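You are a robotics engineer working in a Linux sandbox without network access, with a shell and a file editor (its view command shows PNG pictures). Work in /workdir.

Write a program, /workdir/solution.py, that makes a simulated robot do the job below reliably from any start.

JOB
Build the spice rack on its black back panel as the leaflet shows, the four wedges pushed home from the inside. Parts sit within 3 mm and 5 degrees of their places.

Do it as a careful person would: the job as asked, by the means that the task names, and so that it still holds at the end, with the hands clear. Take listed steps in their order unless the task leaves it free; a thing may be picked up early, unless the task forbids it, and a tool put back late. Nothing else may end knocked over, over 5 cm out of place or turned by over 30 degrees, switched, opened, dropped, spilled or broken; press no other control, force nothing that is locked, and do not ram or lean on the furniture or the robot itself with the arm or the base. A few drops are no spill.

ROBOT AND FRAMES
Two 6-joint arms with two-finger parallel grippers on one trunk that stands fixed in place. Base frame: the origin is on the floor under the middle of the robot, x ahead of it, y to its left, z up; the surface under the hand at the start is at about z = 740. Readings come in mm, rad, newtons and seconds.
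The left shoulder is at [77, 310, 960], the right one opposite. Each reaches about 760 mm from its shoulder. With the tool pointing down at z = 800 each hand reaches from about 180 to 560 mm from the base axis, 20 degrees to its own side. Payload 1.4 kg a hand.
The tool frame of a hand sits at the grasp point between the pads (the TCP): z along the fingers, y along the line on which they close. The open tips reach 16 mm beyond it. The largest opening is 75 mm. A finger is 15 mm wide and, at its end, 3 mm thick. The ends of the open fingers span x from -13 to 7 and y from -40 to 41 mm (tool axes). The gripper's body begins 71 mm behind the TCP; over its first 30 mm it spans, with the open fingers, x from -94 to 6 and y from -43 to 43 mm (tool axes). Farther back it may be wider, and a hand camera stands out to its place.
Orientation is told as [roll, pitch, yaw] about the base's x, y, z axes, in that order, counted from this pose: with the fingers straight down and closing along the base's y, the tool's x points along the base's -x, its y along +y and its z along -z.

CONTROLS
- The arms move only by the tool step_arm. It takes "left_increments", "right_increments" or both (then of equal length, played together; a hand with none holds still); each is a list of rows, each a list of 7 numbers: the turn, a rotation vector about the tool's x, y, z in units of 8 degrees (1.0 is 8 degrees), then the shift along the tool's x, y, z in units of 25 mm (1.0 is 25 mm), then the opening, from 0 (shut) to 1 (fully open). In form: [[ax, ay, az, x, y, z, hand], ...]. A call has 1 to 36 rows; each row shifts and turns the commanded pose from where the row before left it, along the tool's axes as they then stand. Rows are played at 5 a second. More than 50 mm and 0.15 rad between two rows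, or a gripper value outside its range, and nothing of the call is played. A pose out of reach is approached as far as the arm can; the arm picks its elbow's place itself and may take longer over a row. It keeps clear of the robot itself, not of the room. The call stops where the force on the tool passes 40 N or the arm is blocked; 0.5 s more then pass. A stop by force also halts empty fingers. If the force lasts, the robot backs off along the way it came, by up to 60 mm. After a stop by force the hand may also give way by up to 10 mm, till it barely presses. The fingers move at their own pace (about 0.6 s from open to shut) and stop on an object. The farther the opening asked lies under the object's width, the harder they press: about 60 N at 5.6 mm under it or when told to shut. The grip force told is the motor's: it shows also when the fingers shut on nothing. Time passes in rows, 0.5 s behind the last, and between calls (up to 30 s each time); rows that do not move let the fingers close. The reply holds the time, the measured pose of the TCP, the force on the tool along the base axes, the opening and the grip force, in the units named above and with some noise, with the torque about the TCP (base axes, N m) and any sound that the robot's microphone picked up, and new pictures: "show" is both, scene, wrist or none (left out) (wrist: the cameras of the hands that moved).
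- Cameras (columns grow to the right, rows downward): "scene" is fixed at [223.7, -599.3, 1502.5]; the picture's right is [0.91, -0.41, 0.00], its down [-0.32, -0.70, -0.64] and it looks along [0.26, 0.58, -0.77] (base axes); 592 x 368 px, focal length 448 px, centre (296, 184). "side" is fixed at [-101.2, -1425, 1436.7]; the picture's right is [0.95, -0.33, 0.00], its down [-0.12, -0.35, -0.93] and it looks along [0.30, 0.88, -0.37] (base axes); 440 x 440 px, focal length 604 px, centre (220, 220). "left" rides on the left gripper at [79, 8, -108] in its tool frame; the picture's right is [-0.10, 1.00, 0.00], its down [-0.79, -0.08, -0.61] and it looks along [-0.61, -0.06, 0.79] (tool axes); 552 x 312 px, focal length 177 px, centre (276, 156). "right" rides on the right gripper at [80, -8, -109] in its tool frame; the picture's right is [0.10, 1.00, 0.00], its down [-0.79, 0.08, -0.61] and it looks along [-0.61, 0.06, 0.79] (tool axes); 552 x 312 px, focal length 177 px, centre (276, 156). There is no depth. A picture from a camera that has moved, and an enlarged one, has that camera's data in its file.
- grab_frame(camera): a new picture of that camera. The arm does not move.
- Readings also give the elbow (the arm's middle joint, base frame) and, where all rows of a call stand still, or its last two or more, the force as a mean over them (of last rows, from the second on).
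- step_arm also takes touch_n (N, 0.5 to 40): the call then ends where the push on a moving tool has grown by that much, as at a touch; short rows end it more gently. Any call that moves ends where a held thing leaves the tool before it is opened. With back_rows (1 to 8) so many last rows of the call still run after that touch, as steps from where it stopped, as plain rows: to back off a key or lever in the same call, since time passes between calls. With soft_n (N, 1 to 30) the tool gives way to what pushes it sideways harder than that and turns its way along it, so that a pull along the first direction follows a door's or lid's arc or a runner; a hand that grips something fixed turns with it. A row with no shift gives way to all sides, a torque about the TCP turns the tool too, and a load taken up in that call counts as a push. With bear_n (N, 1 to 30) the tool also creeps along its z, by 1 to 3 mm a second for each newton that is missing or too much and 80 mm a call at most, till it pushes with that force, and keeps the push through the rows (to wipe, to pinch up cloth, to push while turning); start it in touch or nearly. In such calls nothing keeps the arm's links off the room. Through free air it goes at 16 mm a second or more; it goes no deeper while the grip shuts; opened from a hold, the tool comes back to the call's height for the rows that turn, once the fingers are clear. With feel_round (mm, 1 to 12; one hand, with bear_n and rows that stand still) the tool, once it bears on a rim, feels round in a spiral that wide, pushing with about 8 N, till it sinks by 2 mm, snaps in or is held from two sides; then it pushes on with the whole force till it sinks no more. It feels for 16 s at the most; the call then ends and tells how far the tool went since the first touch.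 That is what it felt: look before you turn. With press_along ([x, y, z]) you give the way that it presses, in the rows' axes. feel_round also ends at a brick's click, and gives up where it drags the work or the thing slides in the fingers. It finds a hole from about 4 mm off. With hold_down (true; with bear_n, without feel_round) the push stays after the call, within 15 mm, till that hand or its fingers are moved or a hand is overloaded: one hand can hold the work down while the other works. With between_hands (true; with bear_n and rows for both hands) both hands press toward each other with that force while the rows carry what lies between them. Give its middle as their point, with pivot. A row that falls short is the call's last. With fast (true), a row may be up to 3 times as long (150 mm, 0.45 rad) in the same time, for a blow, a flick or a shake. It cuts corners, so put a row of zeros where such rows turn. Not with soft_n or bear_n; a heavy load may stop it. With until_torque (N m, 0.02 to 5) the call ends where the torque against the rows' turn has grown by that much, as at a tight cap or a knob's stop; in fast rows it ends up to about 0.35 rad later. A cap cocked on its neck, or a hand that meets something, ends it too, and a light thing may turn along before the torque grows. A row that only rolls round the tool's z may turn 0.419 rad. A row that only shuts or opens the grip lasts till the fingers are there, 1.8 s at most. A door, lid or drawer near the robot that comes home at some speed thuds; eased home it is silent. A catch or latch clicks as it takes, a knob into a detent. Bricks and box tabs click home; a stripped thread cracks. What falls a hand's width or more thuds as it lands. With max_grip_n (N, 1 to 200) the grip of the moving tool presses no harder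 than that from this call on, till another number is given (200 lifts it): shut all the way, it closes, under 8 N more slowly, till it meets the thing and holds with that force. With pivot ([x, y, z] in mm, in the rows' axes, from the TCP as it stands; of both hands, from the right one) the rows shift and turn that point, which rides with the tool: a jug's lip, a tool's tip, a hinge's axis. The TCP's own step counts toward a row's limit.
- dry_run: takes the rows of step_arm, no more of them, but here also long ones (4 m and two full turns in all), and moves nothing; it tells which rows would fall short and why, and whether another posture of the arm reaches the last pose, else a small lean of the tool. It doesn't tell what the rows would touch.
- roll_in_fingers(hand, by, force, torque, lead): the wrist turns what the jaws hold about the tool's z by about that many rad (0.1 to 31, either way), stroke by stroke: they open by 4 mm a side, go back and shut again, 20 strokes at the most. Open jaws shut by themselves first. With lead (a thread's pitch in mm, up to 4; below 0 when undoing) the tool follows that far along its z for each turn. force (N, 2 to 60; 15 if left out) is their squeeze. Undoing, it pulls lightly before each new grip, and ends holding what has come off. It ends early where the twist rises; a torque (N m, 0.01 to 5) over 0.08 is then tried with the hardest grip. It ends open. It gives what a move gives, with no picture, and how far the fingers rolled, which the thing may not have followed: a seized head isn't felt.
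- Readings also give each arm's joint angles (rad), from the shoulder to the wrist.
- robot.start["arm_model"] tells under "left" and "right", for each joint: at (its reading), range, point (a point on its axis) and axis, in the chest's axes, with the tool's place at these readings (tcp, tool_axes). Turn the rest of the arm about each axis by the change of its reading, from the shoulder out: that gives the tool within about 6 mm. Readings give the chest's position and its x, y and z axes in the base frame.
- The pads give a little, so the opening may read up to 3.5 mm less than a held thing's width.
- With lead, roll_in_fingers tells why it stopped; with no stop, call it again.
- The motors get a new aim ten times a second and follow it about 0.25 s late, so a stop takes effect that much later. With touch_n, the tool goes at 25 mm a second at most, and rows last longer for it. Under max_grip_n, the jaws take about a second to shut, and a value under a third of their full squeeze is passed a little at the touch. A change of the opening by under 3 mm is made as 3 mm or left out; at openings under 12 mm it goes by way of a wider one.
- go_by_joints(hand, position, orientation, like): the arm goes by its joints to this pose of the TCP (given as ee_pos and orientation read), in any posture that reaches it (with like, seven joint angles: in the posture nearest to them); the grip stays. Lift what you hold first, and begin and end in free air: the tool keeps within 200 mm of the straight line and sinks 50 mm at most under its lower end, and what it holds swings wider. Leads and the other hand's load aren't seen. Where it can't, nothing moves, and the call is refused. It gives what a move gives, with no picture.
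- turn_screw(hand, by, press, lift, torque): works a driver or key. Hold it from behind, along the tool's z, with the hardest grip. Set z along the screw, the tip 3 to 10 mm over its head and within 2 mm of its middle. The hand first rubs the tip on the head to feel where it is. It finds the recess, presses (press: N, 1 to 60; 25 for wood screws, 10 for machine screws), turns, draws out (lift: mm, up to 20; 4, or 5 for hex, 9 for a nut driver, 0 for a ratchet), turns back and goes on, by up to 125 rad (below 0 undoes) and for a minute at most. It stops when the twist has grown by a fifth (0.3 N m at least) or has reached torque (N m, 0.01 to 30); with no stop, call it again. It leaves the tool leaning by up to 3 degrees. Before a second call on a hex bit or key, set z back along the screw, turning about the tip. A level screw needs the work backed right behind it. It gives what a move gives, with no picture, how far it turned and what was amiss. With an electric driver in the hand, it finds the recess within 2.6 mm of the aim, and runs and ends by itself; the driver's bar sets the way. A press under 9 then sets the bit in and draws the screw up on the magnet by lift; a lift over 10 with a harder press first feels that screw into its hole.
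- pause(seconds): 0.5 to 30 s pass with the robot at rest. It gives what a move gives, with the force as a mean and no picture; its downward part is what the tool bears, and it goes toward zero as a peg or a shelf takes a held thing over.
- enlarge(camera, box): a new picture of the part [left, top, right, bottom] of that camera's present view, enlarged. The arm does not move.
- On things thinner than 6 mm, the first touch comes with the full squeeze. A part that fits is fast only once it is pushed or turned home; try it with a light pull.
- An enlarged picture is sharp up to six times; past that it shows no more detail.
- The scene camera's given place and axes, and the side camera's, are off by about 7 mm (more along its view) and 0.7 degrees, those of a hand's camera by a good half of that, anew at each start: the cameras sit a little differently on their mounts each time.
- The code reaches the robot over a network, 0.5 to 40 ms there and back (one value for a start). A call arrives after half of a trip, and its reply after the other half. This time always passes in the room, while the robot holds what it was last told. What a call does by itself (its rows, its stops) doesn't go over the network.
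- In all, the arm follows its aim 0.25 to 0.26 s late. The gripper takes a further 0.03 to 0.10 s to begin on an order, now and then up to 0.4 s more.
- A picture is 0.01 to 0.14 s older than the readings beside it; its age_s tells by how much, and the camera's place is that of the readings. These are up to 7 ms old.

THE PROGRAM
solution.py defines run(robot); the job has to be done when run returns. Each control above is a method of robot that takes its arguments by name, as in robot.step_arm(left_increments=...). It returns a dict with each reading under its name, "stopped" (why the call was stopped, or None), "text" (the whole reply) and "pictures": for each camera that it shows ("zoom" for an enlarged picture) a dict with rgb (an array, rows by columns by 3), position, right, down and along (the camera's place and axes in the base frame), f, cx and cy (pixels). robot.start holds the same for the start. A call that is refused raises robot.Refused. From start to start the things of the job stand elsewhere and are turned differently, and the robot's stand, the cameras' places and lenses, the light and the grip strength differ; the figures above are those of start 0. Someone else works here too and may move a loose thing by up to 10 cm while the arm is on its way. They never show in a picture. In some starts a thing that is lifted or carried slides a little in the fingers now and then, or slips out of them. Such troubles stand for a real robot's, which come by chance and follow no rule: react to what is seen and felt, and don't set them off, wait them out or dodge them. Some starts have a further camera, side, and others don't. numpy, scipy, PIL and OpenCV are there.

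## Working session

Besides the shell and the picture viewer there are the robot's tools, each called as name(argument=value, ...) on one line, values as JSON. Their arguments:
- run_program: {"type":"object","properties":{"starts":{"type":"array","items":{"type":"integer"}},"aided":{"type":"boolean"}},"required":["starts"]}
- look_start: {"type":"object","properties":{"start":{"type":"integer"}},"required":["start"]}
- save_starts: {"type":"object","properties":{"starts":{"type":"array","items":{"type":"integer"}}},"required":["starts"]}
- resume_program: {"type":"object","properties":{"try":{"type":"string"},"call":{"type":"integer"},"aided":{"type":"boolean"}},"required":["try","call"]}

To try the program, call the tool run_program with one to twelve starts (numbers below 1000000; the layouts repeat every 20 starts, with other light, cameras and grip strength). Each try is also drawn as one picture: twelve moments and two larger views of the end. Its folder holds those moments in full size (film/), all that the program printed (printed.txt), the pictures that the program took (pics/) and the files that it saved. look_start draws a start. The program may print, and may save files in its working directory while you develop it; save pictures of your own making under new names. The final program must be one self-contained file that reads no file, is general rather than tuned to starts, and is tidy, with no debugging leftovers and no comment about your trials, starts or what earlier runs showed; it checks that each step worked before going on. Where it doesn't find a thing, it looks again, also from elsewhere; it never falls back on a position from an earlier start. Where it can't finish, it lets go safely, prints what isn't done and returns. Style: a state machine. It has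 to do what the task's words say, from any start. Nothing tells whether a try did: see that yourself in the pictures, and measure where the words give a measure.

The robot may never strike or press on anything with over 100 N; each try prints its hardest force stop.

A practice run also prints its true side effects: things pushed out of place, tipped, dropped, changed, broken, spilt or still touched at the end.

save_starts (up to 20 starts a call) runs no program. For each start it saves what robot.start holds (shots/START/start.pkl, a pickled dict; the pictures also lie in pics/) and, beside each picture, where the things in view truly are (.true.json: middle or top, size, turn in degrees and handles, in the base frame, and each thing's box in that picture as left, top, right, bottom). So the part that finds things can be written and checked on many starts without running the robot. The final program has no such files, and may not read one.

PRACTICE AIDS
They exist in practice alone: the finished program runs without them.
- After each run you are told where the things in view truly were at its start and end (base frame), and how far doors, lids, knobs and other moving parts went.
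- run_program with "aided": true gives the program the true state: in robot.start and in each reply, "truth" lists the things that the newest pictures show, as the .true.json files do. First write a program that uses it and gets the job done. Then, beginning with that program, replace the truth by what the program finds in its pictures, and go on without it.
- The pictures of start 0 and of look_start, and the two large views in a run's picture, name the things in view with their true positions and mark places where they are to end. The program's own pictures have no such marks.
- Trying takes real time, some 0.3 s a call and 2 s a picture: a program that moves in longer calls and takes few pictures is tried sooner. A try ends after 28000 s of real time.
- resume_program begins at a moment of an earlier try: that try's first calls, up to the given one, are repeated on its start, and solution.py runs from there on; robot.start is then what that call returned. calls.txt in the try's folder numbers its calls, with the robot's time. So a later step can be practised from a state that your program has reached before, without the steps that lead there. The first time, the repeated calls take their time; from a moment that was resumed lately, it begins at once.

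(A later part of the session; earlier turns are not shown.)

```bash
cd /workdir; cat src/c_arm.py
```

```text
# ---------------------------------------------------------------- arms and hands

def box_distance(points, boxes):
    """Distance of each point from the nearest of some boxes, given by their low and high corners."""
    outside = np.maximum(boxes[:, 0] - points[..., None, :], points[..., None, :] - boxes[:, 1])
    return np.linalg.norm(outside.clip(0), axis=-1).min(-1, initial=np.inf)


class Linkage:
    """Kinematics of one arm, for single postures and for stacks of them."""

    STRAIGHT_ELBOW = 0.24
    MASSES = (1.4, 1.0, 0.45, 0.4, 0.9)
    PLATFORM = np.array([[(-200, -470, 794), (157, 470, 857)]])
    # Spheres round the hand: x, y, z, radius, and the way that they go as the fingers open.
    HAND = np.array([(87, 0, -121, 16, 0), (45, 0, -121, 12, 0), (-15, 0, -5, 22, 0), (-42, 0, -130, 45, 0), (-42, 0, -190, 50, 0)]
                    + [sphere for x in (6.5, -44, -94) for way in (-1, 1)
                       for sphere in ((x, 24 * way, -60, 18, way), (x, 43 * way, -95, 11, 0), (x / 2, 14 * way, -33, 18, way))])

    def __init__(self, model, chest):
        self.used = [k for k, (low, high) in enumerate(model["range"]) if high > low]
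        self.at, self.range = np.array(model["at"])[self.used], np.array(model["range"])[self.used]
        self.range[2, 0] = self.STRAIGHT_ELBOW + 0.15
        self.points = apply(chest, np.array(model["point"])[self.used])
        self.axes = np.array(model["axis"])[self.used] @ chest[:3, :3].T
        self.axes /= np.linalg.norm(self.axes, axis=1)[:, None]
        self.sense = np.sign(self.axes[0, 2])
        self.tool = chest @ pose(model["tcp"], squared(np.array(model["tool_axes"]).T))
        self.twists = np.zeros((6, 4, 4))
        self.twists[:, :3, :3] = np.cross(np.eye(3), self.axes[:, None])
        self.twists[:, :3, 3] = np.cross(self.points, self.axes)

    def _walk(self, q):
        T, points, axes = np.broadcast_to(np.eye(4), q.shape[:-1] + (4, 4)), [], []
        for k, S in enumerate(self.twists):
            points.append(T[..., :3, :3] @ self.points[k] + T[..., :3, 3])
            axes.append(T[..., :3, :3] @ self.axes[k])
            angle = (q[..., k] - self.at[k])[..., None, None]
            T = T @ (np.eye(4) + np.sin(angle) * S + (1 - np.cos(angle)) * (S @ S))
        return T @ self.tool, np.stack(points, -2), np.stack(axes, -2)

    def forward(self, q):
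        return self._walk(q)[0]

    def jacobian(self, q):
        """The tool's pose, and how it shifts and turns in its own axes with each joint."""
        T, points, axes = self._walk(q)
        R = T[..., :3, :3]
        return T, np.concatenate([np.cross(axes, T[..., None, :3, 3] - points) @ R, axes @ R], -1).swapaxes(-1, -2)

    def load(self, q):
        """Torque of the arm's own weight on each joint, in N m."""
        T, p, axes = self._walk(q)
        centres = [(p[..., 1, :] + p[..., 2, :]) / 2, (p[..., 2, :] + p[..., 3, :]) / 2, p[..., 3, :], p[..., 4, :],
                   (p[..., 5, :] + T[..., :3, :] @ [-40, 0, -40, 1]) / 2]
        return sum((np.cross(centre[..., None, :] - p, [0, 0, -9.81e-3 * mass]) * axes).sum(-1) * (np.arange(6) <= k + 1)
                   for k, (centre, mass) in enumerate(zip(centres, self.MASSES)))

    def solve(self, targets):
        """Elbow-up joint angles for a stack of tool poses, and which of the poses they reach."""
        away = targets[:, :2, :] @ [-40, 0, -150, 1] - self.points[0, :2]
        heading = np.arctan2(away[:, 1], away[:, 0])
        yaw = np.arctan2(-targets[:, 0, 1], targets[:, 1, 1])
        q = np.c_[self.sense * heading, np.tile([0.6, 1.4, 0.9, np.pi / 2], (len(targets), 1)), self.sense * (heading - yaw)]
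        scale = np.array([1, 1, 1, 200, 200, 200])
        for _ in range(18):
            T, J = self.jacobian(q)
            back = T[:, :3, :3].swapaxes(1, 2)
            miss = np.c_[(back @ (targets - T)[:, :3, 3:])[..., 0],
                         Rotation.from_matrix(back @ targets[:, :3, :3]).as_rotvec()] * scale
            if np.abs(miss).max() < 0.01:
                break
            J = J * scale[:, None]
            step = np.linalg.solve(J.swapaxes(1, 2) @ J + 30 * np.eye(6), J.swapaxes(1, 2) @ miss[..., None])[..., 0]
            q = q + step / np.maximum(1, np.abs(step).max(1, keepdims=True) / 0.5)
            q[:, 2] = np.maximum(q[:, 2], self.STRAIGHT_ELBOW + 0.05)
        q[:, 5] = np.radians(wrap(np.degrees(q[:, 5])))
        return q, np.abs(miss).max(1) < 0.5

    def spheres(self, q, opening=0.0):
        """Centres and radii of spheres round the hand, and then round the wrist and the forearm."""
        T, joints, axes = self._walk(q)
        hand = self.HAND[:, :3] + np.multiply.outer(np.divide(opening, 2), self.HAND[:, 4:] * [0, 1, 0])
        forearm = joints[..., 2:3, :] + np.linspace(0, 1, 6)[:, None] * (joints[..., 3:4, :] - joints[..., 2:3, :])
        hand = hand @ T[..., :3, :3].swapaxes(-1, -2) + T[..., None, :3, 3]
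        return np.concatenate([hand, (joints - 22 * self.sense * axes)[..., 4:5, :], forearm], -2), np.r_[self.HAND[:, 3], 50, [42] * 6]

    def body_clearance(self, q, opening):
        """Distance of the hand from the robot's platform, from the arms' feet on it and from its own upper arm."""
        p, joints = self.spheres(q, opening)[0][..., :len(self.HAND), :], self._walk(q)[1]
        foot = np.array([[self.points[1] - [0, 0, 100], self.points[1] + [0, 0, 30]]])
        shoulder, upper_arm = joints[..., 1:2, :], joints[..., 2:3, :] - joints[..., 1:2, :]
        along = (((p - shoulder) * upper_arm).sum(-1) / (upper_arm ** 2).sum(-1)).clip(0, 1)
        limbs = np.minimum(box_distance(p, np.vstack([foot, foot * [1, -1, 1]])),
                           np.linalg.norm(p - shoulder - along[..., None] * upper_arm, axis=-1))
        return (np.minimum(box_distance(p, self.PLATFORM) - 2, limbs - 52) - self.HAND[:, 3]).min(-1)

    def margin(self, q):
        return np.minimum(q - self.range[:, 0], self.range[:, 1] - q).min(-1)


class Solid:
    """A convex piece of the gripper, and the distance that it should keep from things."""

    def __init__(self, corners, margin):
        self.corners, self.margin = np.array(corners, float), margin
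        self.planes = np.unique(ConvexHull(self.corners).equations.round(4), axis=0)

    def distance(self, points):
        return (points @ self.planes[:, :3].T + self.planes[:, 3]).max(1)


def block(xs, ys, zs):
    return [(x, y, z) for x in xs for y in ys for z in zs]


TIP = 16.0
FINGER = [Solid(block((6.5, -5), (0, 2.5), [TIP]) + block((6.5, -30), (0, 6.5), [-11]), 1.5),
          Solid(block((6.5, -30), (0, 6.5), [-11]) + block((6.5, -66), (0, 20), [-45]), 2.5),
          Solid(block((6.5, -66), (0, 20), [-45]) + block((6.5, -94), (0, 24), (-55, -71)), 5)]
PALM = Solid(block((6.5, -94), (-43, 43), (-68, -130)), 6)
CAMERA = Solid(block((74, 101), (-22, 22), (-107, -135)) + block([6.5], (-22, 22), (-100, -130)), 10)
WRIST = Solid(block((20, -104), (-62, 62), (-130, -230)), 6)


class FingerFit(Fit):
    """Finds how a hand's camera sits on its mount from the outline of the hand's own fingers."""

    # Start and end of each edge of one finger, and the way from it to the background.
    EDGES = [((5.4, 3.2, 13.6), (8.6, 6.2, -16.4), (0, 1, 0)), ((8.6, 6.2, -16.4), (9.0, 18.3, -46.4), (0, 1, 0)),
             ((-6.9, -0.45, 12.6), (-42.3, 1.6, -26.4), (0, -1, 0)), ((5.4, 0.5, 14.6), (5.4, 1.3, 14.6), (1, 0, 1))]

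    def __init__(self, hand, view):
        self.fingers = Node(np.eye(4), hand.frame)
        hand.belief.put(self.fingers, spread(0.4, 0.25))
        super().__init__(hand.belief, [self.fingers], [], [view])
        edges = np.array(self.EDGES) + np.array([[0, hand.width / 2, 0], [0, hand.width / 2, 0], [0, 0, 0]])
        self.lines = np.vstack([edges, edges * [1, -1, 1]])

    def outline(self, view, thing, spacing):
        counts = [16, 16, 16, 3] * 2
        edge = np.repeat(np.arange(8), counts)
        s = np.concatenate([np.linspace(0.1, 0.9, n) for n in counts])[:, None]
        a, b, out = self.lines[edge].swapaxes(0, 1)
        points = apply(thing.world, a + s * (b - a))
        pixels = view.project(points)
        run = view.project(apply(thing.world, b)) - view.project(apply(thing.world, a))
        normals = run[:, ::-1] * [1, -1] / np.hypot(*run.T)[:, None]
        outside = view.project(points + out @ thing.world[:3, :3].T) - pixels
        normals *= np.sign((normals * outside).sum(1))[:, None]
        keep = view.shows(pixels)
        return points[keep], pixels[keep], normals[keep], np.tile([NAVY, UNKNOWN], (keep.sum(), 1)), edge[keep]


def camera_pose(picture):
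    return pose(picture["position"], squared(np.c_[picture["right"], picture["down"], picture["along"]]))


def between(start, end, fractions):
    """Poses on the straight way from one pose to another."""
    step = to_vector(inv(start) @ end)
    return [start @ from_vector(step * f) for f in fractions]


def gap(a, b):
    """Distance in millimetres and angle in degrees between two poses."""
    step = to_vector(inv(a) @ b)
    return np.linalg.norm(step[:3]), np.degrees(np.linalg.norm(step[3:]))


class Hand:
    """One arm with its gripper and camera. Poses given to it are true poses: it allows for the difference
    between the motors' readings and the real tool, which it learns from every picture."""

    FULL_OPENING = 75.0
    JITTER = spread(0.8, 0.18)
    STIFFNESS = np.array([300.0, 300.0, 300.0, 12.0, 12.0, 10.0])

    def __init__(self, robot, name, belief):
        start = robot.start
        self.robot, self.name, self.belief = robot, name, belief
        self.side = 1 if name == "left" else -1
        chest = pose(start["chest position"], squared(np.array(start["chest axes"]).T))
        self.linkage = Linkage(start["arm_model"][name], chest)
        self._expect_errors()
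        self.frame, self.residual = Node(np.eye(4)), np.eye(4)
        self.held, self.grasp, self.overhead = None, None, np.zeros((0, 2, 3))
        self._read(start)
        self.aim, self.opening = self.read, min(self.width, self.FULL_OPENING)
        self.told_mount = inv(self.read) @ camera_pose(start["pictures"][name])
        self.camera = Node(self.told_mount, self.frame)
        belief.put(self.camera, spread([3, 3, 5], 0.25))

    def _expect_errors(self):
        """Joint offsets, sag under the arm's weight and a shift of its base, which cancel in the home posture."""
        self.offsets, self.sag = Numbers(np.radians([0, 0, -1, 0, 0, 0])), Numbers(np.radians([0, 0.04, 0.2, 0.28, 0.75, 0]))
        self.belief.put(self.offsets, np.diag(np.radians([0.6, 0.6, 1.1, 2.4, 1.7, 2.2]) ** 2))
        self.belief.put(self.sag, np.diag(np.radians([0.001, 0.03, 0.05, 0.15, 0.3, 0.3]) ** 2))
        self.home = shift(300, self.side * 310, 990) @ DOWN
        q = self.linkage.solve(self.home[None])[0][0]
        gain = -self.linkage.jacobian(q)[1] * np.c_[[1, 1, 1, 0, 0, 0]]
        self.base = Node(self.home @ from_vector(gain @ self._bend(q)) @ rot("y", -0.6))
        self.belief.put(self.base, spread(2.5, 0.35), [(self.offsets, gain), (self.sag, gain * self.linkage.load(q))])

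    def _read(self, reply):
        turn = Rotation.from_euler("xyz", reply[self.name + "_orientation"]).as_matrix()
        self.read = pose(reply[self.name + "_ee_pos"], turn) @ DOWN
        self.q = np.array(reply[self.name + "_joint angles"])[self.linkage.used]
        self.width, self.force = reply[self.name + "_width"], np.array(reply[self.name + "_ft_force"])
        self.update_pose()

    def update_pose(self):
        self.frame.local = self.read @ self.error_at(self.q) @ self.residual

    def _bend(self, q):
        return self.offsets.value + self.sag.value * self.linkage.load(q)

    def error_at(self, q):
        return inv(self.linkage.forward(q)) @ self.pose_at(q)

    @property
    def pose(self):
        return self.frame.local

    def pose_at(self, q):
        return self.base.local @ inv(self.home) @ self.linkage.forward(q + self._bend(q))

    def room_at(self, q, opening):
        """Distance of the arm from the robot's body and from what hangs over the bench."""
        centres, radii = self.linkage.spheres(q + self._bend(q), opening)
        overhead = box_distance(apply(self.base.local @ inv(self.home), centres), self.overhead) - radii
        return np.minimum(self.linkage.body_clearance(q, opening), overhead.min(-1) - 13)

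    def postures(self, targets, opening=0.0):
        """Joint readings for a stack of tool poses, and their margin to limits of any kind (below 0: out of reach)."""
        q, reached = self.linkage.solve(self.home @ inv(self.base.local) @ np.asarray(targets))
        q = q - self._bend(q)
        return q, np.where(reached, np.minimum(self.linkage.margin(q), 0.06 + self.room_at(q, opening) / 100), -1.0)

    def _reading_for(self, target, push=None):
        """What to ask of the motors so that the tool is at the target while it pushes with (force, point)."""
        q = self.postures([target])[0][0]
        reading = target @ inv(self.error_at(q) @ self.residual)
        if push is None:
            return reading
        force, point = push[0] @ target[:3, :3], apply(inv(target), push[1])
        torques = np.r_[force, np.cross(point, force)] @ self.linkage.jacobian(q)[1] / 1000
        give = torques * (1 / self.STIFFNESS + self.sag.value.clip(0))
        return reading @ inv(self.linkage.forward(q)) @ self.linkage.forward(q + give)

    def _play(self, readings):
        """Sends the tool through poses as the motors read them."""
        for first in range(0, len(readings), 36):
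            rows = []
            for reading in readings[first:first + 36]:
                step = to_vector(inv(self.aim) @ reading)
                rows.append([*np.degrees(step[3:]) / 8, *step[:3] / 25, self.opening / self.FULL_OPENING])
                self.aim = reading
            reply = self.robot.step_arm(**{self.name + "_increments": np.round(rows, 5).tolist()}, show="none")
            self._read(reply)
            if reply["stopped"] or "out of reach" in reply["text"]:
                (distance, angle), self.aim = gap(self.aim, self.read), self.read
                if reply["stopped"]:
                    raise Setback(f"the {self.name} arm was stopped: {reply['stopped']}")
                if distance > 25 or angle > 10:
                    raise OutOfReach(f"the {self.name} arm fell short")

    def glide(self, *targets, speed=60.0, pushes=None):
        """Moves along straight lines through the targets, at about this many millimetres a second."""
        readings = [self.aim]
        for target, push in zip(targets, pushes or itertools.repeat(None)):
            end = self._reading_for(target, push)
            distance, angle = gap(readings[-1], end)
            count = int(np.ceil(max(distance, 4 * angle, 0.1) / (speed / 5)))
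            readings += between(readings[-1], end, np.arange(1, count + 1) / count)
        self._play(readings[1:])

    def follow(self, route):
        """Moves through a dense route of postures."""
        self.aim = self.read
        self._play(list(self.linkage.forward(route)))

    def settle(self, target, mm=1.0, degrees=0.5, tries=3):
        """Corrects the tool's place until it rests at the target, or on something."""
        for _ in range(tries):
            distance, angle = gap(self.pose, target)
            if distance < mm and angle < degrees or self.is_bearing():
                break
            self.allow_for_lag(0.8)
            self.glide(target, speed=100)

    def allow_for_lag(self, share):
        """Makes later moves ask for more by this share of what the tool now trails its command."""
        self.aim = between(self.aim, self.read, [share])[0]

    def lower_until_touch(self):
        down = self.read[:3, :3].T @ [0, 0, -8 / 25]
        rows = [[0, 0, 0, *down.tolist(), self.opening / self.FULL_OPENING]] * int(min(36, (self.pose[2, 3] - BENCH_Z) / 8))
        self._read(self.robot.step_arm(**{self.name + "_increments": rows}, touch_n=6, show="none"))
        self.aim = self.read

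    def grip(self, opening):
        self.opening = opening
        self._play([self.aim] * 2)

    def is_bearing(self):
        return self.force[2] > 7

    def is_holding(self):
        return -4 < self.width - self.grasp.width < 2

    def keep_correction(self):
        self.residual = inv(self.read @ self.error_at(self.q)) @ self.pose

    def outlines(self):
        """The corners of the gripper's pieces, in the tool's frame."""
        fingers = [(s.corners + [0, self.width / 2, 0]) * [1, way, 1] for s in FINGER for way in (-1, 1)]
        return fingers + [PALM.corners]

    def shoot(self, *others):
        """Takes a picture, in which the other hands may be in the way."""
        picture = self.robot.grab_frame(camera=self.name)["pictures"][self.name]
        self.read, self.residual = camera_pose(picture) @ inv(self.told_mount), np.eye(4)
        screens = [apply(hand.pose, corners) for hand in others for corners in hand.outlines() + [CAMERA.corners, WRIST.corners]]
        return Shot(self, picture, screens)

    def enlarged(self, box):
        return self.robot.enlarge(camera=self.name, box=box)["pictures"]["zoom"]


class Shot:
    """A picture from a hand's camera, with the posture that it was taken in."""

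    def __init__(self, hand, picture, screens):
        self.hand, self.picture, self.screens = hand, picture, screens
        self.q, self.read, self.outlines = hand.q, hand.read, hand.outlines()

    def tool(self):
        return self.read @ self.hand.error_at(self.q)

    def _view(self, picture, camera):
        view = View(picture, camera)
        tool = camera.world @ inv(self.hand.camera.local)
        view.hide([apply(tool, corners) for corners in self.outlines] + self.screens, view.f / 110)
        return view

    def view(self):
        """The view from the hand's own camera node, with the hand's frame put where it was, so that a fit corrects it."""
        hand = self.hand
        hand.frame.local = self.tool()
        gain = hand.linkage.jacobian(self.q)[1]
        hand.belief.put(hand.frame, hand.JITTER, [(hand.offsets, gain), (hand.sag, gain * hand.linkage.load(self.q)),
                                                  (hand.base, adjoint(inv(hand.pose) @ hand.base.local))])
        return self._view(self.picture, hand.camera)

    def close_up(self, box):
        return self._view(self.hand.enlarged(box), self.hand.camera)

    def fixed_view(self):
        """The view from a camera node of its own, placed as well as is known now."""
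        return self._view(self.picture, Node(self.tool() @ self.hand.camera.local))
```

```bash
cd /workdir; cat src/d_plan.py
```

```text
# ---------------------------------------------------------------- grasps and free space

class Grasp:
    """A way to hold a part: the tool's pose in the part's frame, the width between the pads, and its drawback.
    It is given for the part in some attitude. With a slew or a lean the hand comes at an angle,
    and the closing fingers turn the part into line."""

    def __init__(self, attitude, tip, turn, tilt, slew, lean, width, air, cost):
        def tool(heading, roll):
            place = inv(attitude) @ shift(*tip) @ shift(z=5.7 * abs(np.sin(np.radians(tilt))))
            return place @ rot("z", heading) @ rot("x", roll) @ rot("y", -tilt) @ DOWN @ shift(-1, 0, -TIP)

        self.tool, self.approach = tool(turn, 0), tool(turn + slew, lean)
        self.width, self.opening = width, width + 2 * air + 30 * abs(np.tan(np.radians(slew)))
        self.slew, self.cost = slew, cost + ((tilt - 5) / 22) ** 2


def grasps(spots, width, air, turns=(0, 180), tilts=(-20, -10, 0, 8, 16, 24, 32, 38, 44), slews=(0,), leans=(0,), attitude=np.eye(4)):
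    """Grasps with the fingertips at each of the spots, given as (x, y, z, drawback)."""
    return [Grasp(attitude, spot[:3], *angles, width, air, spot[3])
            for spot, *angles in itertools.product(spots, turns, tilts, slews, leans)]


def grasps_from_either_end(spots, width, air):
    """Grasps at spots given as (distance from the middle toward the hand's camera, z, drawback)."""
    return [grasp for turn, way in ((0, -1), (180, 1))
            for grasp in grasps([(way * x, 0, z, cost) for x, z, cost in spots], width, air, [turn])]


def grasps_on_fallen_wedge():
    """Across the length, the head or the tongue of a wedge that lies on a face, and across a face from all round."""
    choices, tilts = [], (-34, -17, 0, 15, 30, 44)
    for way in (-1, 1):
        lying = rot("x", 90 * way)
        choices += grasps([(0, 8.5 * way, -3, 10)], 46, 5, (90, -90), tilts, attitude=lying)
        choices += grasps([(-15, 0, -2, 10), (-15, 0, 0.5, 12)], 22, 5, tilts=tilts, attitude=lying)
        choices += grasps([(3, 7 * way, -2, 11), (12, 7.4 * way, -1, 14)], 8, 4, tilts=tilts, attitude=lying)
    for pitch in range(-135, 181, 45):
        turned = rot("y", pitch)
        spots = [(*apply(turned, middle) - [0, 0, 3], 10) for middle in ((-15, 0, 0), (5, 0, -7))]
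        choices += grasps(spots, 9, 5, tilts=(-17, 0, 17), attitude=turned)
    return choices + grasps([(0, 0, 3, 10)], 46, 5, (90, -90), tilts, attitude=rot("x", 180))


# Long parts are best held so that the hand's camera sees their near end.
GRASPS = {
    BACK: grasps([(x, TABS[0][0], -2.5, 0) for x in (-118.15, 118.15)], 23.7, 4.5, (90, -90), (-10, 0, 10, 20, 30)),
    SIDE: grasps_from_either_end([(-25, -12, 1.5), (0, -12, 0.4), (20, -12, 0), (45, -12, 1.2)], 12, 9),
    SHELF: grasps_from_either_end([(-22, 0, 3), (48, -4, 0), (65, -4, 1.2)], 9, 9),
    DIVIDER: grasps_from_either_end([(x, z, (x / 20) ** 2 + z / 4) for x in (-12, 0, 12) for z in (0, 10)], 9, 9),
    RAIL: (grasps_from_either_end([(-30, -3.5, 3), (0, -3.5, 1.2), (30, -3.5, 0), (55, -3.5, 1.5)], 34, 9)
           + grasps([(x, 0, -3.5, 6) for x in (-80, 80)], 34, 7, tilts=(0, 16))
           + grasps([(x, 0, -1.2, 10) for x in (-60, 0, 60)], 34, 6, tilts=(0, 16), leans=(-6, 6))
           + grasps([(x, 0, 0, 12 + abs(x) / 20) for x in (-70, -35, 0, 35, 70)], 34, 5, tilts=(-20, 0, 20, 40))
           + [grasp for roll in (-90, 90)
              for grasp in grasps([(x, 0, 2, 12) for x in (-50, 0, 50)], 9, 6, tilts=(0, 20), attitude=rot("x", roll))]),
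    WEDGE: (grasps([(-18, 0, -7.5, 0), (-4, 0, -9, 1.5)], 9, 8) + grasps([(-18, 0, -7.5, 0)], 9, 8, [180], (4, 12))
            + grasps([(0, 0, -9, 9)], 46, 7, (90, -90))
            + grasps([(-15, 0, -7.5, 0.5)], 9, 8, tilts=(24, 32, 38, 44), slews=(-48, -32, -16, 16, 32, 48))
            + grasps([(-15, 0, -2, 5)], 9, 7, tilts=(0, 16, 32), leans=(-20, -10, 10, 20)) + grasps_on_fallen_wedge()),
}

# The attitudes in which a fallen part may be let go so that it settles as it should stand, or else on a face.
RIGHTED = {WEDGE: [np.eye(4)] + [rot(axis, angle) for axis in "xy" for angle in (-12, 12)],
           RAIL: [rot("x", angle) for angle in (0, -60, 60)]}
ON_A_FACE = {WEDGE: [rot("x", angle) for angle in (-90, 90, -102, 102)], RAIL: []}
HOVER, LIFT = shift(z=-55), shift(z=35)


class Obstacles:
    """Things that the gripper, and what it carries, must keep off."""

    ENOUGH = 15.0

    def __init__(self, things, points=np.zeros((0, 3))):
        self.points = np.vstack([points] + [apply(t.world, t.board.skin) for t in things])

    def plus(self, board, T):
        return Obstacles([Node(T, None, board)], self.points)

    def around(self, T, radius=330):
        return Obstacles([], self.points[np.linalg.norm(self.points - T[:3, 3], axis=1) < radius])

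    def clearance(self, tool, width, load=None):
        """How much more room there is than the least that is needed, in millimetres."""
        local = apply(inv(tool), self.points)
        near = local[(np.abs(local - [0, 0, -105]) < [125, 85, 145]).all(1)]
        folded = np.c_[near[:, 0], np.abs(near[:, 1]) - width / 2, near[:, 2]]
        tests = [(s, folded, [0, width / 2, 0]) for s in FINGER] + [(s, near, 0) for s in (PALM, CAMERA, WRIST)]
        room = self.ENOUGH
        for solid, points, offset in tests + ([(load, local, 0)] if load else []):
            corners = solid.corners + offset
            lowest = apply(tool, corners if solid is load else np.vstack([corners, corners * [1, -1, 1]]))[:, 2].min()
            above_bench = lowest - BENCH_Z - solid.margin if solid is not FINGER[0] else 5 * (lowest - BENCH_Z - 0.3)
            room = min(room, above_bench, solid.distance(points).min(initial=np.inf) - solid.margin)
        return room

    def room_for(self, board, T):
        """Distance from the board's bounding box to the nearest thing that reaches above its foot."""
        local = apply(inv(T), self.points)
        local = local[local[:, 2] > 1.5 - board.size[2] / 2]
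        return (np.abs(local) - board.size / 2)[:, :2].max(1).min(initial=np.inf)


def posture_cost(margin):
    return np.where(margin > 0.06, (0.22 / (np.maximum(margin, 0) + 0.05)) ** 2, np.inf)


def reach(hands, board, poses, costs):
    """For each of the board's poses, the least total of the given costs and the posture's, over hands and grasps."""
    best = np.full(len(poses), np.inf)
    for hand, row in zip(hands, costs):
        row = row + (from_above(board, poses[0]) if len(poses) else np.inf)
        useful = [k for k in np.argsort(row)[:24] if np.isfinite(row[k])]
        if useful:
            tools = np.array(poses)[:, None] @ np.array([GRASPS[board][k].tool for k in useful])
            margin = hand.postures(tools.reshape(-1, 4, 4))[1].reshape(len(poses), -1)
            best = np.minimum(best, (posture_cost(margin) + row[useful]).min(1))
    return best


def from_above(board, T):
    """For each grasp, 0 if its hand is above the board at this pose, else infinity."""
    return np.array([0 if (T @ grasp.tool)[2, 2] < -0.68 else np.inf for grasp in GRASPS[board]])


def access(hands, board, T, obstacles, costs=0.0, entry=None):
    """Adds to the costs, for each hand and grasp, that of taking the board from pose T or, given the entry pose,
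    of bringing it there; with the coming and going of the open fingers. Infinite where that cannot be done."""
    costs, obstacles = np.zeros((len(hands), 1)) + costs + from_above(board, T), obstacles.around(T)
    useful, with_board = np.flatnonzero(np.isfinite(costs).any(0)), obstacles.plus(board, T)
    if not len(useful):
        return costs
    choices = [GRASPS[board][k] for k in useful]
    held = np.array([g.approach if entry is None else g.tool for g in choices])
    tools = np.stack([T @ held, T @ held @ HOVER, (LIFT @ T if entry is None else entry) @ held, T @ held @ shift(z=-25)], 1)
    openings = np.repeat([g.opening for g in choices], 3)
    costs[:, useful] += [posture_cost(hand.postures(tools[:, :3].reshape(-1, 4, 4), openings)[1].reshape(-1, 3).min(1))
                         for hand in hands]
    for k, grasp, way in zip(useful, choices, tools):
        if np.isfinite(costs[:, k]).any():
            room = min([obstacles.clearance(tool, grasp.width) for tool in way[[0, 2]]]
                       + [with_board.clearance(tool, grasp.opening) for tool in way[[0, 1, 3]]])
            squeeze = 2 / (1 + room) if room >= 0 else 2 - 8 * room if room > -1 else np.inf
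            costs[:, k] += grasp.cost / 2 + squeeze + (entry is None) * (grasp.slew / 25) ** 2
    return costs


def stopover(hands, board, spots, taking, placing, now, later):
    """The best of the spots, given as (pose, drawback), for putting a board down between two grasps.
    Returns the cost of both moves, the costs of the first for each hand and grasp, and the pose."""
    poses, drawbacks = [T for T, _ in spots], np.array([drawback for _, drawback in spots])
    settled = [flattened(T) for T in poses]
    bounds = reach(hands, board, poses, taking) + reach(hands, board, settled, placing) + drawbacks
    best = (np.inf, None, None)
    for tried, k in enumerate(np.argsort(bounds)[:60]):
        if bounds[k] + 0.1 * tried + 0.5 >= best[0]:
            break
        second = access(hands, board, settled[k], later, placing).min() + drawbacks[k]
        if second + taking.min() < best[0]:
            first = access(hands, board, poses[k], now, taking, LIFT @ poses[k])
            if first.min() + second < best[0]:
                best = (first.min() + second, first, poses[k])
    return best


def raised(q, share):
    """A posture on the way from q to the arm being drawn in and up."""
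    return q + share * (np.array([q[0], 0.15, 1.6, 1.3, np.pi / 2, q[5]]) - q)


def find_route(hand, goal, obstacles, load, detour):
    """Postures, one for each row of a move, that lead to the goal posture with room to spare.
    On the way the arm is drawn in and up by at least the share that the detour gives."""
    width = max(hand.width, hand.opening)
    ends = [hand.pose_at(q) for q in (hand.q, goal)]
    end_room = [obstacles.clearance(T, width, load) for T in ends]
    best = None
    for shares in sorted(itertools.product([s for s in (0, 0.2, 0.4, 0.7, 1.0) if s >= detour], repeat=2), key=sum):
        stops = [hand.q, raised(hand.q, shares[0]), raised(goal, shares[1]), goal]
        fine = np.vstack([a + np.linspace(0, 1, 61)[1:, None] * (b - a) for a, b in zip(stops, stops[1:])])
        tools = hand.pose_at(np.vstack([hand.q, fine]))
        turns = Rotation.from_matrix(tools[:-1, :3, :3].swapaxes(1, 2) @ tools[1:, :3, :3]).magnitude()
        effort = np.cumsum(np.maximum(np.linalg.norm(np.diff(tools[:, :3, 3], axis=0), axis=1) / 36, turns / 0.11) + 1e-9)
        rows = int(np.ceil(effort[-1])) + 1
        ease = np.arange(1, 3 * rows + 1) / (3 * rows)
        route = np.stack([np.interp(ease * effort[-1], effort, joint) for joint in fine.T], 1)
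        arm_room = hand.room_at(route, width)
        lack = max(0.0, min(15, arm_room[0], arm_room[-1]) - 2 - arm_room.min())
        for T in hand.pose_at(route):
            need = min([12.0] + [room + 0.3 * gap(T, end)[0] - 1.5 for room, end in zip(end_room, ends)])
            lack = max(lack, need - obstacles.clearance(T, width, load))
            if best is not None and lack >= best[0]:
                break
        if best is None or lack < best[0]:
            best = (lack, route[2::3])
        if lack <= 0:
            break
    return best[1]


def viewpoint(watcher, worker, tools, points, facing, things, obstacles):
    """The best pose from which a hand sees the points along the facing direction while the other hand is at the
    tool poses, or None."""
    middle, mount = points.mean(0), watcher.camera.local
    poses = np.array([shift(*middle) @ rot("z", bearing) @ shift(-distance, 0, height) @ rot("z", heading) @ DOWN @ shift(*-mount[:3, 3])
                      for bearing in range(-160, 161, 16) for distance, height in ((150, 190), (190, 200), (240, 220), (300, 260))
                      for heading in (-60, -40, 0, 40, 60)])
    eyes = (poses @ mount)[:, :3, 3]
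    sights = points - eyes[:, None]
    lengths = np.linalg.norm(sights, axis=2)
    in_camera = sights @ (poses @ mount)[:, :3, :3]
    framed = (np.abs(in_camera[..., :2]) < in_camera[..., 2:] * [1.25, 0.6]).all(2)
    worth = framed * (0.35 + np.abs(sights @ facing) / lengths) * 250 / lengths
    postures, margins = watcher.postures(poses, 75)
    busy = [worker.linkage.spheres(q) for q in worker.postures(tools)[0]]
    best = (0.0, None)
    for k in np.argsort(-worth.sum(1)):
        if worth[k].sum() <= best[0]:
            break
        centres, radii = watcher.linkage.spheres(postures[k], 75)
        apart = min((np.linalg.norm(centres[:, None] - c, axis=2) - radii[:, None] - r).min() for c, r in busy)
        if margins[k] < 0.2 or apart < 30 or obstacles.clearance(poses[k], 75) < obstacles.ENOUGH:
            continue
        clear = (1 - cast(things, eyes[k], sights[k])[0]) * lengths[k] < 15
        for i, sight in enumerate(sights[k]):
            ray = Obstacles([], eyes[k] + np.linspace(0.2, 0.95, 30)[:, None] * sight)
            clear[i] &= ray.clearance(poses[k], 75) > 2 and ray.clearance(tools[0], worker.width) > 0
        best = max(best, (worth[k] @ clear, poses[k]), key=lambda b: b[0])
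    return best[1]


class BenchMap:
    """A grid over the bench that tells where it is known to be bare."""

    PITCH = 4.0
    CORNER = np.array([120.0, -600.0])
    SHAPE = (180, 300)

    def __init__(self):
        self.cells = np.indices(self.SHAPE).transpose(1, 2, 0) * self.PITCH + self.CORNER
        self.bare = np.zeros(self.SHAPE, bool)

    def under(self, board, T, margin=0.0):
        """The cells under the board's bounding box."""
        outline = apply(T, board.corners() + margin * np.sign(board.corners()))[:, :2]
        mask = np.zeros(self.SHAPE, np.uint8)
        hull = cv2.convexHull(np.rint((outline - self.CORNER)[:, ::-1] / self.PITCH * 8).astype(np.int32))
        return cv2.fillConvexPoly(mask, hull, 1, shift=3) > 0

    def under_any(self, things, margin=0.0):
        return np.any([self.under(t.board, t.world, margin) for t in things] + [np.zeros(self.SHAPE, bool)], axis=0)

    def spots(self, board, taken, patch=20):
        """For each patch of the bench and each heading, the roomiest pose for the board, and its drawback."""
        free = self.bare & ~self.under_any(taken)
        room = cv2.distanceTransform(free.astype(np.uint8), cv2.DIST_L2, 3) * self.PITCH
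        half = int(board.size[0] / 2 / self.PITCH) + 3
        offsets = np.indices((2 * half + 1,) * 2).transpose(1, 2, 0) * self.PITCH - half * self.PITCH
        found = []
        for yaw in range(0, 360, 30 if board is WEDGE else 15):
            footprint = (np.abs(offsets @ rot("z", yaw)[:2, :2]) <= board.size[:2] / 2 + 1).all(-1)
            least = cv2.erode(room, footprint.astype(np.uint8), borderValue=0)
            for i, j in itertools.product(*[range(0, n, patch) for n in self.SHAPE]):
                part = least[i:i + patch, j:j + patch].clip(0, 45)
                if part.max() >= 14:
                    centre = self.cells[i:, j:][np.unravel_index(part.argmax(), part.shape)]
                    found.append((shift(*centre, BENCH_Z + board.size[2] / 2) @ rot("z", yaw), (22 / part.max()) ** 2))
        return found
```

```bash
cd /workdir; cat src/e_work.py
```

```text
# ---------------------------------------------------------------- looking, taking and putting down

def on_bench(mm, degrees):
    return spread([mm, mm, 0.15], [0.1, 0.1, degrees])


SEATED = spread(0.25, 0.15)
SEEN, MISSING, HIDDEN = "seen", "missing", "hidden"


class Lost(Setback):
    """A part is not where it was thought to be."""

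    def __init__(self, part):
        super().__init__(f"a {NAMES[part.board]} is not where it was")
        self.part = part


def play_at_rest(T, mm, degrees):
    """Covariance, in its own frame, of a part's shift and turn on what it lies on. One that leans may go any way."""
    gain = adjoint(pose(R=T[:3, :3].T))
    return gain @ on_bench(mm, degrees) @ gain.T if gap(T, flattened(T))[1] < 1 else spread(mm, degrees)


def is_upright(part):
    return part.world[2, 2] > 0.98


def play_in_fingers(part, mm, degrees):
    """Covariance, in the part's frame, of a slide and a twist between the pads."""
    gain = adjoint(inv(part.local))
    return gain @ spread([mm, 0.4, mm], [0.7, degrees, 0.7]) @ gain.T


class Workplace:
    """The two hands and what they know of the bench."""

    FAINT, PLAIN = 0.4, 0.85
    CLEARLY_BETTER = 15.0

    def __init__(self, robot):
        self.robot, self.belief, self.bench = robot, Belief(), BenchMap()
        self.hands = [Hand(robot, name, self.belief) for name in ("left", "right")]
        self.things, self.back, self.clutter, self.eyes = [], None, np.zeros((0, 3)), []

    def add(self, board, T, cov=None, parent=None):
        thing = Node(T, parent, board)
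        self.things.append(thing)
        if cov is not None:
            self.belief.put(thing, cov)
        return thing

    def remove(self, thing):
        self.things.remove(thing)
        self.belief.forget(thing)

    def add_holder(self, part):
        """Adds the plate and the cleats that keep a board upright."""
        self.add(PLATE, levelled(part.world, BENCH_Z + 3))
        for way in (-1, 1):
            self.add(CLEAT, levelled(part.world, BENCH_Z + 17) @ shift(y=way * (part.board.size[1] / 2 + 5)))

    def all(self, *boards):
        return [t for t in self.things if t.board in boards]

    def standing(self, *but):
        """All things that no hand holds."""
        return [t for t in self.things if t not in but and t not in [hand.held for hand in self.hands]]

    def obstacles(self, *but):
        return Obstacles(self.standing(*but), self.clutter)

    def parts_near(self, T, distance, *but):
        return [t for t in self.standing(*but) if t.board not in FIXTURES
                and np.linalg.norm(apply(t.world, t.board.skin) - T[:3, 3], axis=1).min() < distance]

    def at_rest(self, board, T):
        """The pose laid flat on the bench, or on the thing below it whose top is nearer to its foot."""
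        T = flattened(T)
        skins = [apply(t.world, t.board.skin) for t in self.standing()]
        tops = [skin[:, 2].max() for skin in skins if np.linalg.norm(skin[:, :2] - T[:2, 3], axis=1).min() < board.size[0] / 2]
        return board.set_on(min([BENCH_Z] + tops, key=lambda z: abs(z - board.foot(T))), T)

    # -- looking

    def find_mount(self, hand):
        box = hand.shoot().view().box_round(apply(hand.pose, block((8, -10), (-48, 48), (16, -12))), 3)
        view = View(hand.enlarged(box), hand.camera)
        fit = FingerFit(hand, view).step([view], 8, 30, 200).loosen(8).step([view], 8, 8)
        if fit.found[fit.fingers] > 0.5:
            self.belief.absorb(fit)
        else:
            fit.undo()
        self.belief.forget(fit.fingers)
        return fit.found[fit.fingers] > 0.5

    def study(self, shots, targets, close_ups=(), slips=None, turns=(0,)):
        """Fits the targets to a shot from one hand or from each, and to close-ups of some points while the shots
        are new. The slips give, for some targets, how far they may have gone if they no longer fit where they were,
        and the turns, which ways round they may then stand.
        Returns, for each target, whether it is seen, missing or hidden."""
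        wide, near, targets = [shot.view() for shot in shots], [], list(targets)
        verdicts = dict.fromkeys(targets, MISSING)

        def fitted(belief):
            fit = Fit(belief, targets, self.things, wide)
            fit.step(wide, 8, 35, 150).loosen(8).step(wide, 6, 10)
            if close_ups:
                near[:] = near or [shot.close_up(view.box_round(points())) for shot, view in zip(shots, wide) for points in close_ups]
                fit.loosen(8).step(wide + near, 8, 28, 40)
            return fit.loosen(4).step(wide + near, 8, 10).loosen(2).step(wide + near, 8, 5).undo()

        def rival(turn):
            bold, places = Belief().become(self.belief), {thing: thing.local for thing in slips}
            for thing, cov in slips.items():
                thing.local = thing.local @ rot("z", turn)
                bold.widen(thing, cov)
            fit = fitted(bold)
            for thing, T in places.items():
                thing.local = T
            return fit.score - self.CLEARLY_BETTER, fit, bold

        while targets:
            fit, belief = fitted(self.belief), self.belief
            if slips and (any(turns) or min(fit.found[t] for t in slips) < self.PLAIN):
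                _, fit, belief = max([(fit.score, fit, belief)] + [rival(turn) for turn in turns], key=lambda r: r[0])
            missing = [t for t in targets if fit.count[t] >= 8 and fit.found[t] < self.FAINT]
            if not missing:
                self.belief.become(belief).absorb(fit.redo())
                verdicts.update({t: SEEN if fit.count[t] >= 8 else HIDDEN for t in targets})
                break
            targets.remove(min(missing, key=fit.found.get))
            slips = {t: cov for t, cov in (slips or {}).items() if t in targets}
        return verdicts

    def look(self, hands, targets, close_ups=(), slips=None, turns=(0,)):
        shots = [hand.shoot(*[other for other in hands if other is not hand]) for hand in hands]
        verdicts = self.study(shots, targets, close_ups, slips, turns)
        for hand in hands:
            hand.keep_correction()
        return verdicts

    @staticmethod
    def close_ups(part, points):
        """For each of some points of a part, a function that tells what a close-up of it has to show."""
        return [lambda p=p: apply(part.world, p + np.array(block((-32, 32), (-24, 24), (-12, 34)))) for p in points]

    # -- moving

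    def swing(self, hand, target):
        """Brings the tool near a pose, round the things on the bench."""
        load = hand.held and Solid(apply(hand.held.local, hand.held.board.corners()), 2)
        goal, margin = (result[0] for result in hand.postures([target]))
        for detour in (0, 0.4, 1.0) if margin > 0 else ():
            with contextlib.suppress(OutOfReach):
                return hand.follow(find_route(hand, goal, self.obstacles(), load, detour))
        raise OutOfReach(f"the {hand.name} arm cannot get to where it is needed")

    def travel(self, hand, target):
        self.swing(hand, target)
        hand.settle(target, 2.0, 0.8)

    def park(self, hand):
        rest = shift(300, hand.side * 370, 980) @ rot("z", hand.side * 10) @ DOWN
        if gap(hand.pose, rest)[0] > 20:
            self.swing(hand, rest)

    def other(self, hand):
        return self.hands[hand is self.hands[0]]

    def make_way_for(self, hand):
        self.park(self.other(hand))

    def watch(self, hand, tools, points, facing):
        """Brings the other hand to where its camera sees the points that this hand works on from the tool poses.
        Returns the hands that can look."""
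        watcher = self.other(hand)
        T = viewpoint(watcher, hand, tools, points, facing, self.standing(), self.obstacles())
        watcher.opening = watcher.FULL_OPENING
        if T is not None:
            with contextlib.suppress(OutOfReach):
                self.swing(watcher, T)
                return [hand, watcher]
        self.park(watcher)
        return [hand]

    # -- taking and letting go

    def close_on(self, hand, part, grasp):
        """Closes the hand on a part, looking at it on the way. From afar, a wedge's two ends look much alike."""
        self.make_way_for(hand)
        hand.opening, planned = grasp.opening, part.world
        self.travel(hand, planned @ grasp.approach @ HOVER)
        hand.grasp, self.eyes = grasp, [hand]
        close_ups = self.close_ups(part, [grasp.approach[:3, 3] - [0, 0, 14]])
        either_way = part.board is WEDGE and is_upright(part) and not part.parent
        for height, turns in ((28, (0, 180) if either_way else (0,)), (0, (0,))):
            self.belief.widen(part, play_at_rest(planned, 1.5, 1.5))
            if self.look([hand], [part], close_ups, {part: play_at_rest(planned, 10, 8)}, turns)[part] != SEEN:
                raise Lost(part)
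            if np.any(np.array(gap(planned, part.world)) > (25, 20)):
                raise Setback(f"a {NAMES[part.board]} lies otherwise than was thought")
            hand.glide(part.world @ grasp.approach @ shift(z=-height))
            hand.settle(part.world @ grasp.approach @ shift(z=-height))
        hand.grip(0)
        if not hand.is_holding():
            raise Lost(part)

    def take(self, hand, part, grasp):
        """Grips a part, which the fingers centre and turn into line, and looks at it there before it is lifted."""
        self.close_on(hand, part, grasp)
        hand.held = part
        part.attach(hand.frame)
        twist = to_vector(inv(grasp.approach) @ inv(part.local)) * [1, 0, 1, 0, 1, 0]
        part.local = inv(grasp.tool @ from_vector(twist))
        self.belief.put(part, play_in_fingers(part, 1.5 + abs(grasp.slew) / 10, 1.5))
        if self.look_at_held(hand, [], [grasp.tool[:3, 3] - [0, 0, 14]], 0)[part] == MISSING:
            hand.held = None
            raise Lost(part)

    def carry(self, hand, *targets, **options):
        """Moves the held part along straight lines through poses."""
        hand.glide(*[T @ inv(hand.held.local) for T in targets], **options)
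        self.check_hold(hand)

    def bring(self, hand, T):
        """Carries the held part to a pose, round the things on the bench."""
        self.travel(hand, T @ inv(hand.held.local))
        self.check_hold(hand)

    @staticmethod
    def check_hold(hand):
        if not hand.is_holding():
            raise Setback(f"a {NAMES[hand.held.board]} has slipped out of the fingers")

    def look_at_held(self, hand, company, points, play):
        """Looks at the held part, which has this much play since the last look unless it has slid."""
        part = hand.held
        self.belief.widen(part, play_in_fingers(part, play, play))
        return self.look(self.eyes, [part] + company, self.close_ups(part, points), {part: play_in_fingers(part, 7, 6)})

    def touch_down(self, hand, T):
        """Lowers the held part to a pose, and on until the hand stays behind its command because the part bears."""
        tool = T @ inv(hand.held.local)
        self.carry(hand, shift(z=9) @ T)
        hand.settle(shift(z=9) @ tool, 1.2, 0.7)
        if hand.is_bearing():
            return
        for depth in range(4, 20, 3):
            self.carry(hand, shift(z=-depth) @ T, speed=28)
            if hand.pose[2, 3] - tool[2, 3] + depth > 3.2:
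                break

    def put_down(self, hand, T):
        part, company = hand.held, self.parts_near(T, 120)
        foot = np.array([[0, 0, -part.board.size[2] / 2]])
        self.eyes = [hand]
        self.bring(hand, LIFT @ T)
        if self.look_at_held(hand, company, foot, 1.0)[part] == MISSING:
            self.leave_below(hand)
            raise Lost(part)
        self.touch_down(hand, T)
        hand.glide(hand.pose)
        T = self.at_rest(part.board, shift(z=(T - part.world)[2, 3]) @ part.world)
        self.let_go(hand, T, None, play_at_rest(T, 2, 3))
        if self.look([hand], [part] + company, self.close_ups(part, foot), {part: play_at_rest(T, 8, 8)})[part] != SEEN:
            raise Lost(part)

    def leave_below(self, hand):
        """Sets the held part on whatever is below it."""
        hand.lower_until_touch()
        hand.held = None
        self.open_and_leave(hand)

    def let_go(self, hand, local, parent, cov):
        part, hand.held = hand.held, None
        part.local, part.parent = local, parent
        self.belief.put(part, cov)
        self.open_and_leave(hand)

    @staticmethod
    def open_and_leave(hand):
        opening, hand.grasp, hand.aim = hand.grasp.opening, None, hand.read
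        hand.grip(opening)
        hand.glide(hand.pose @ HOVER)
```

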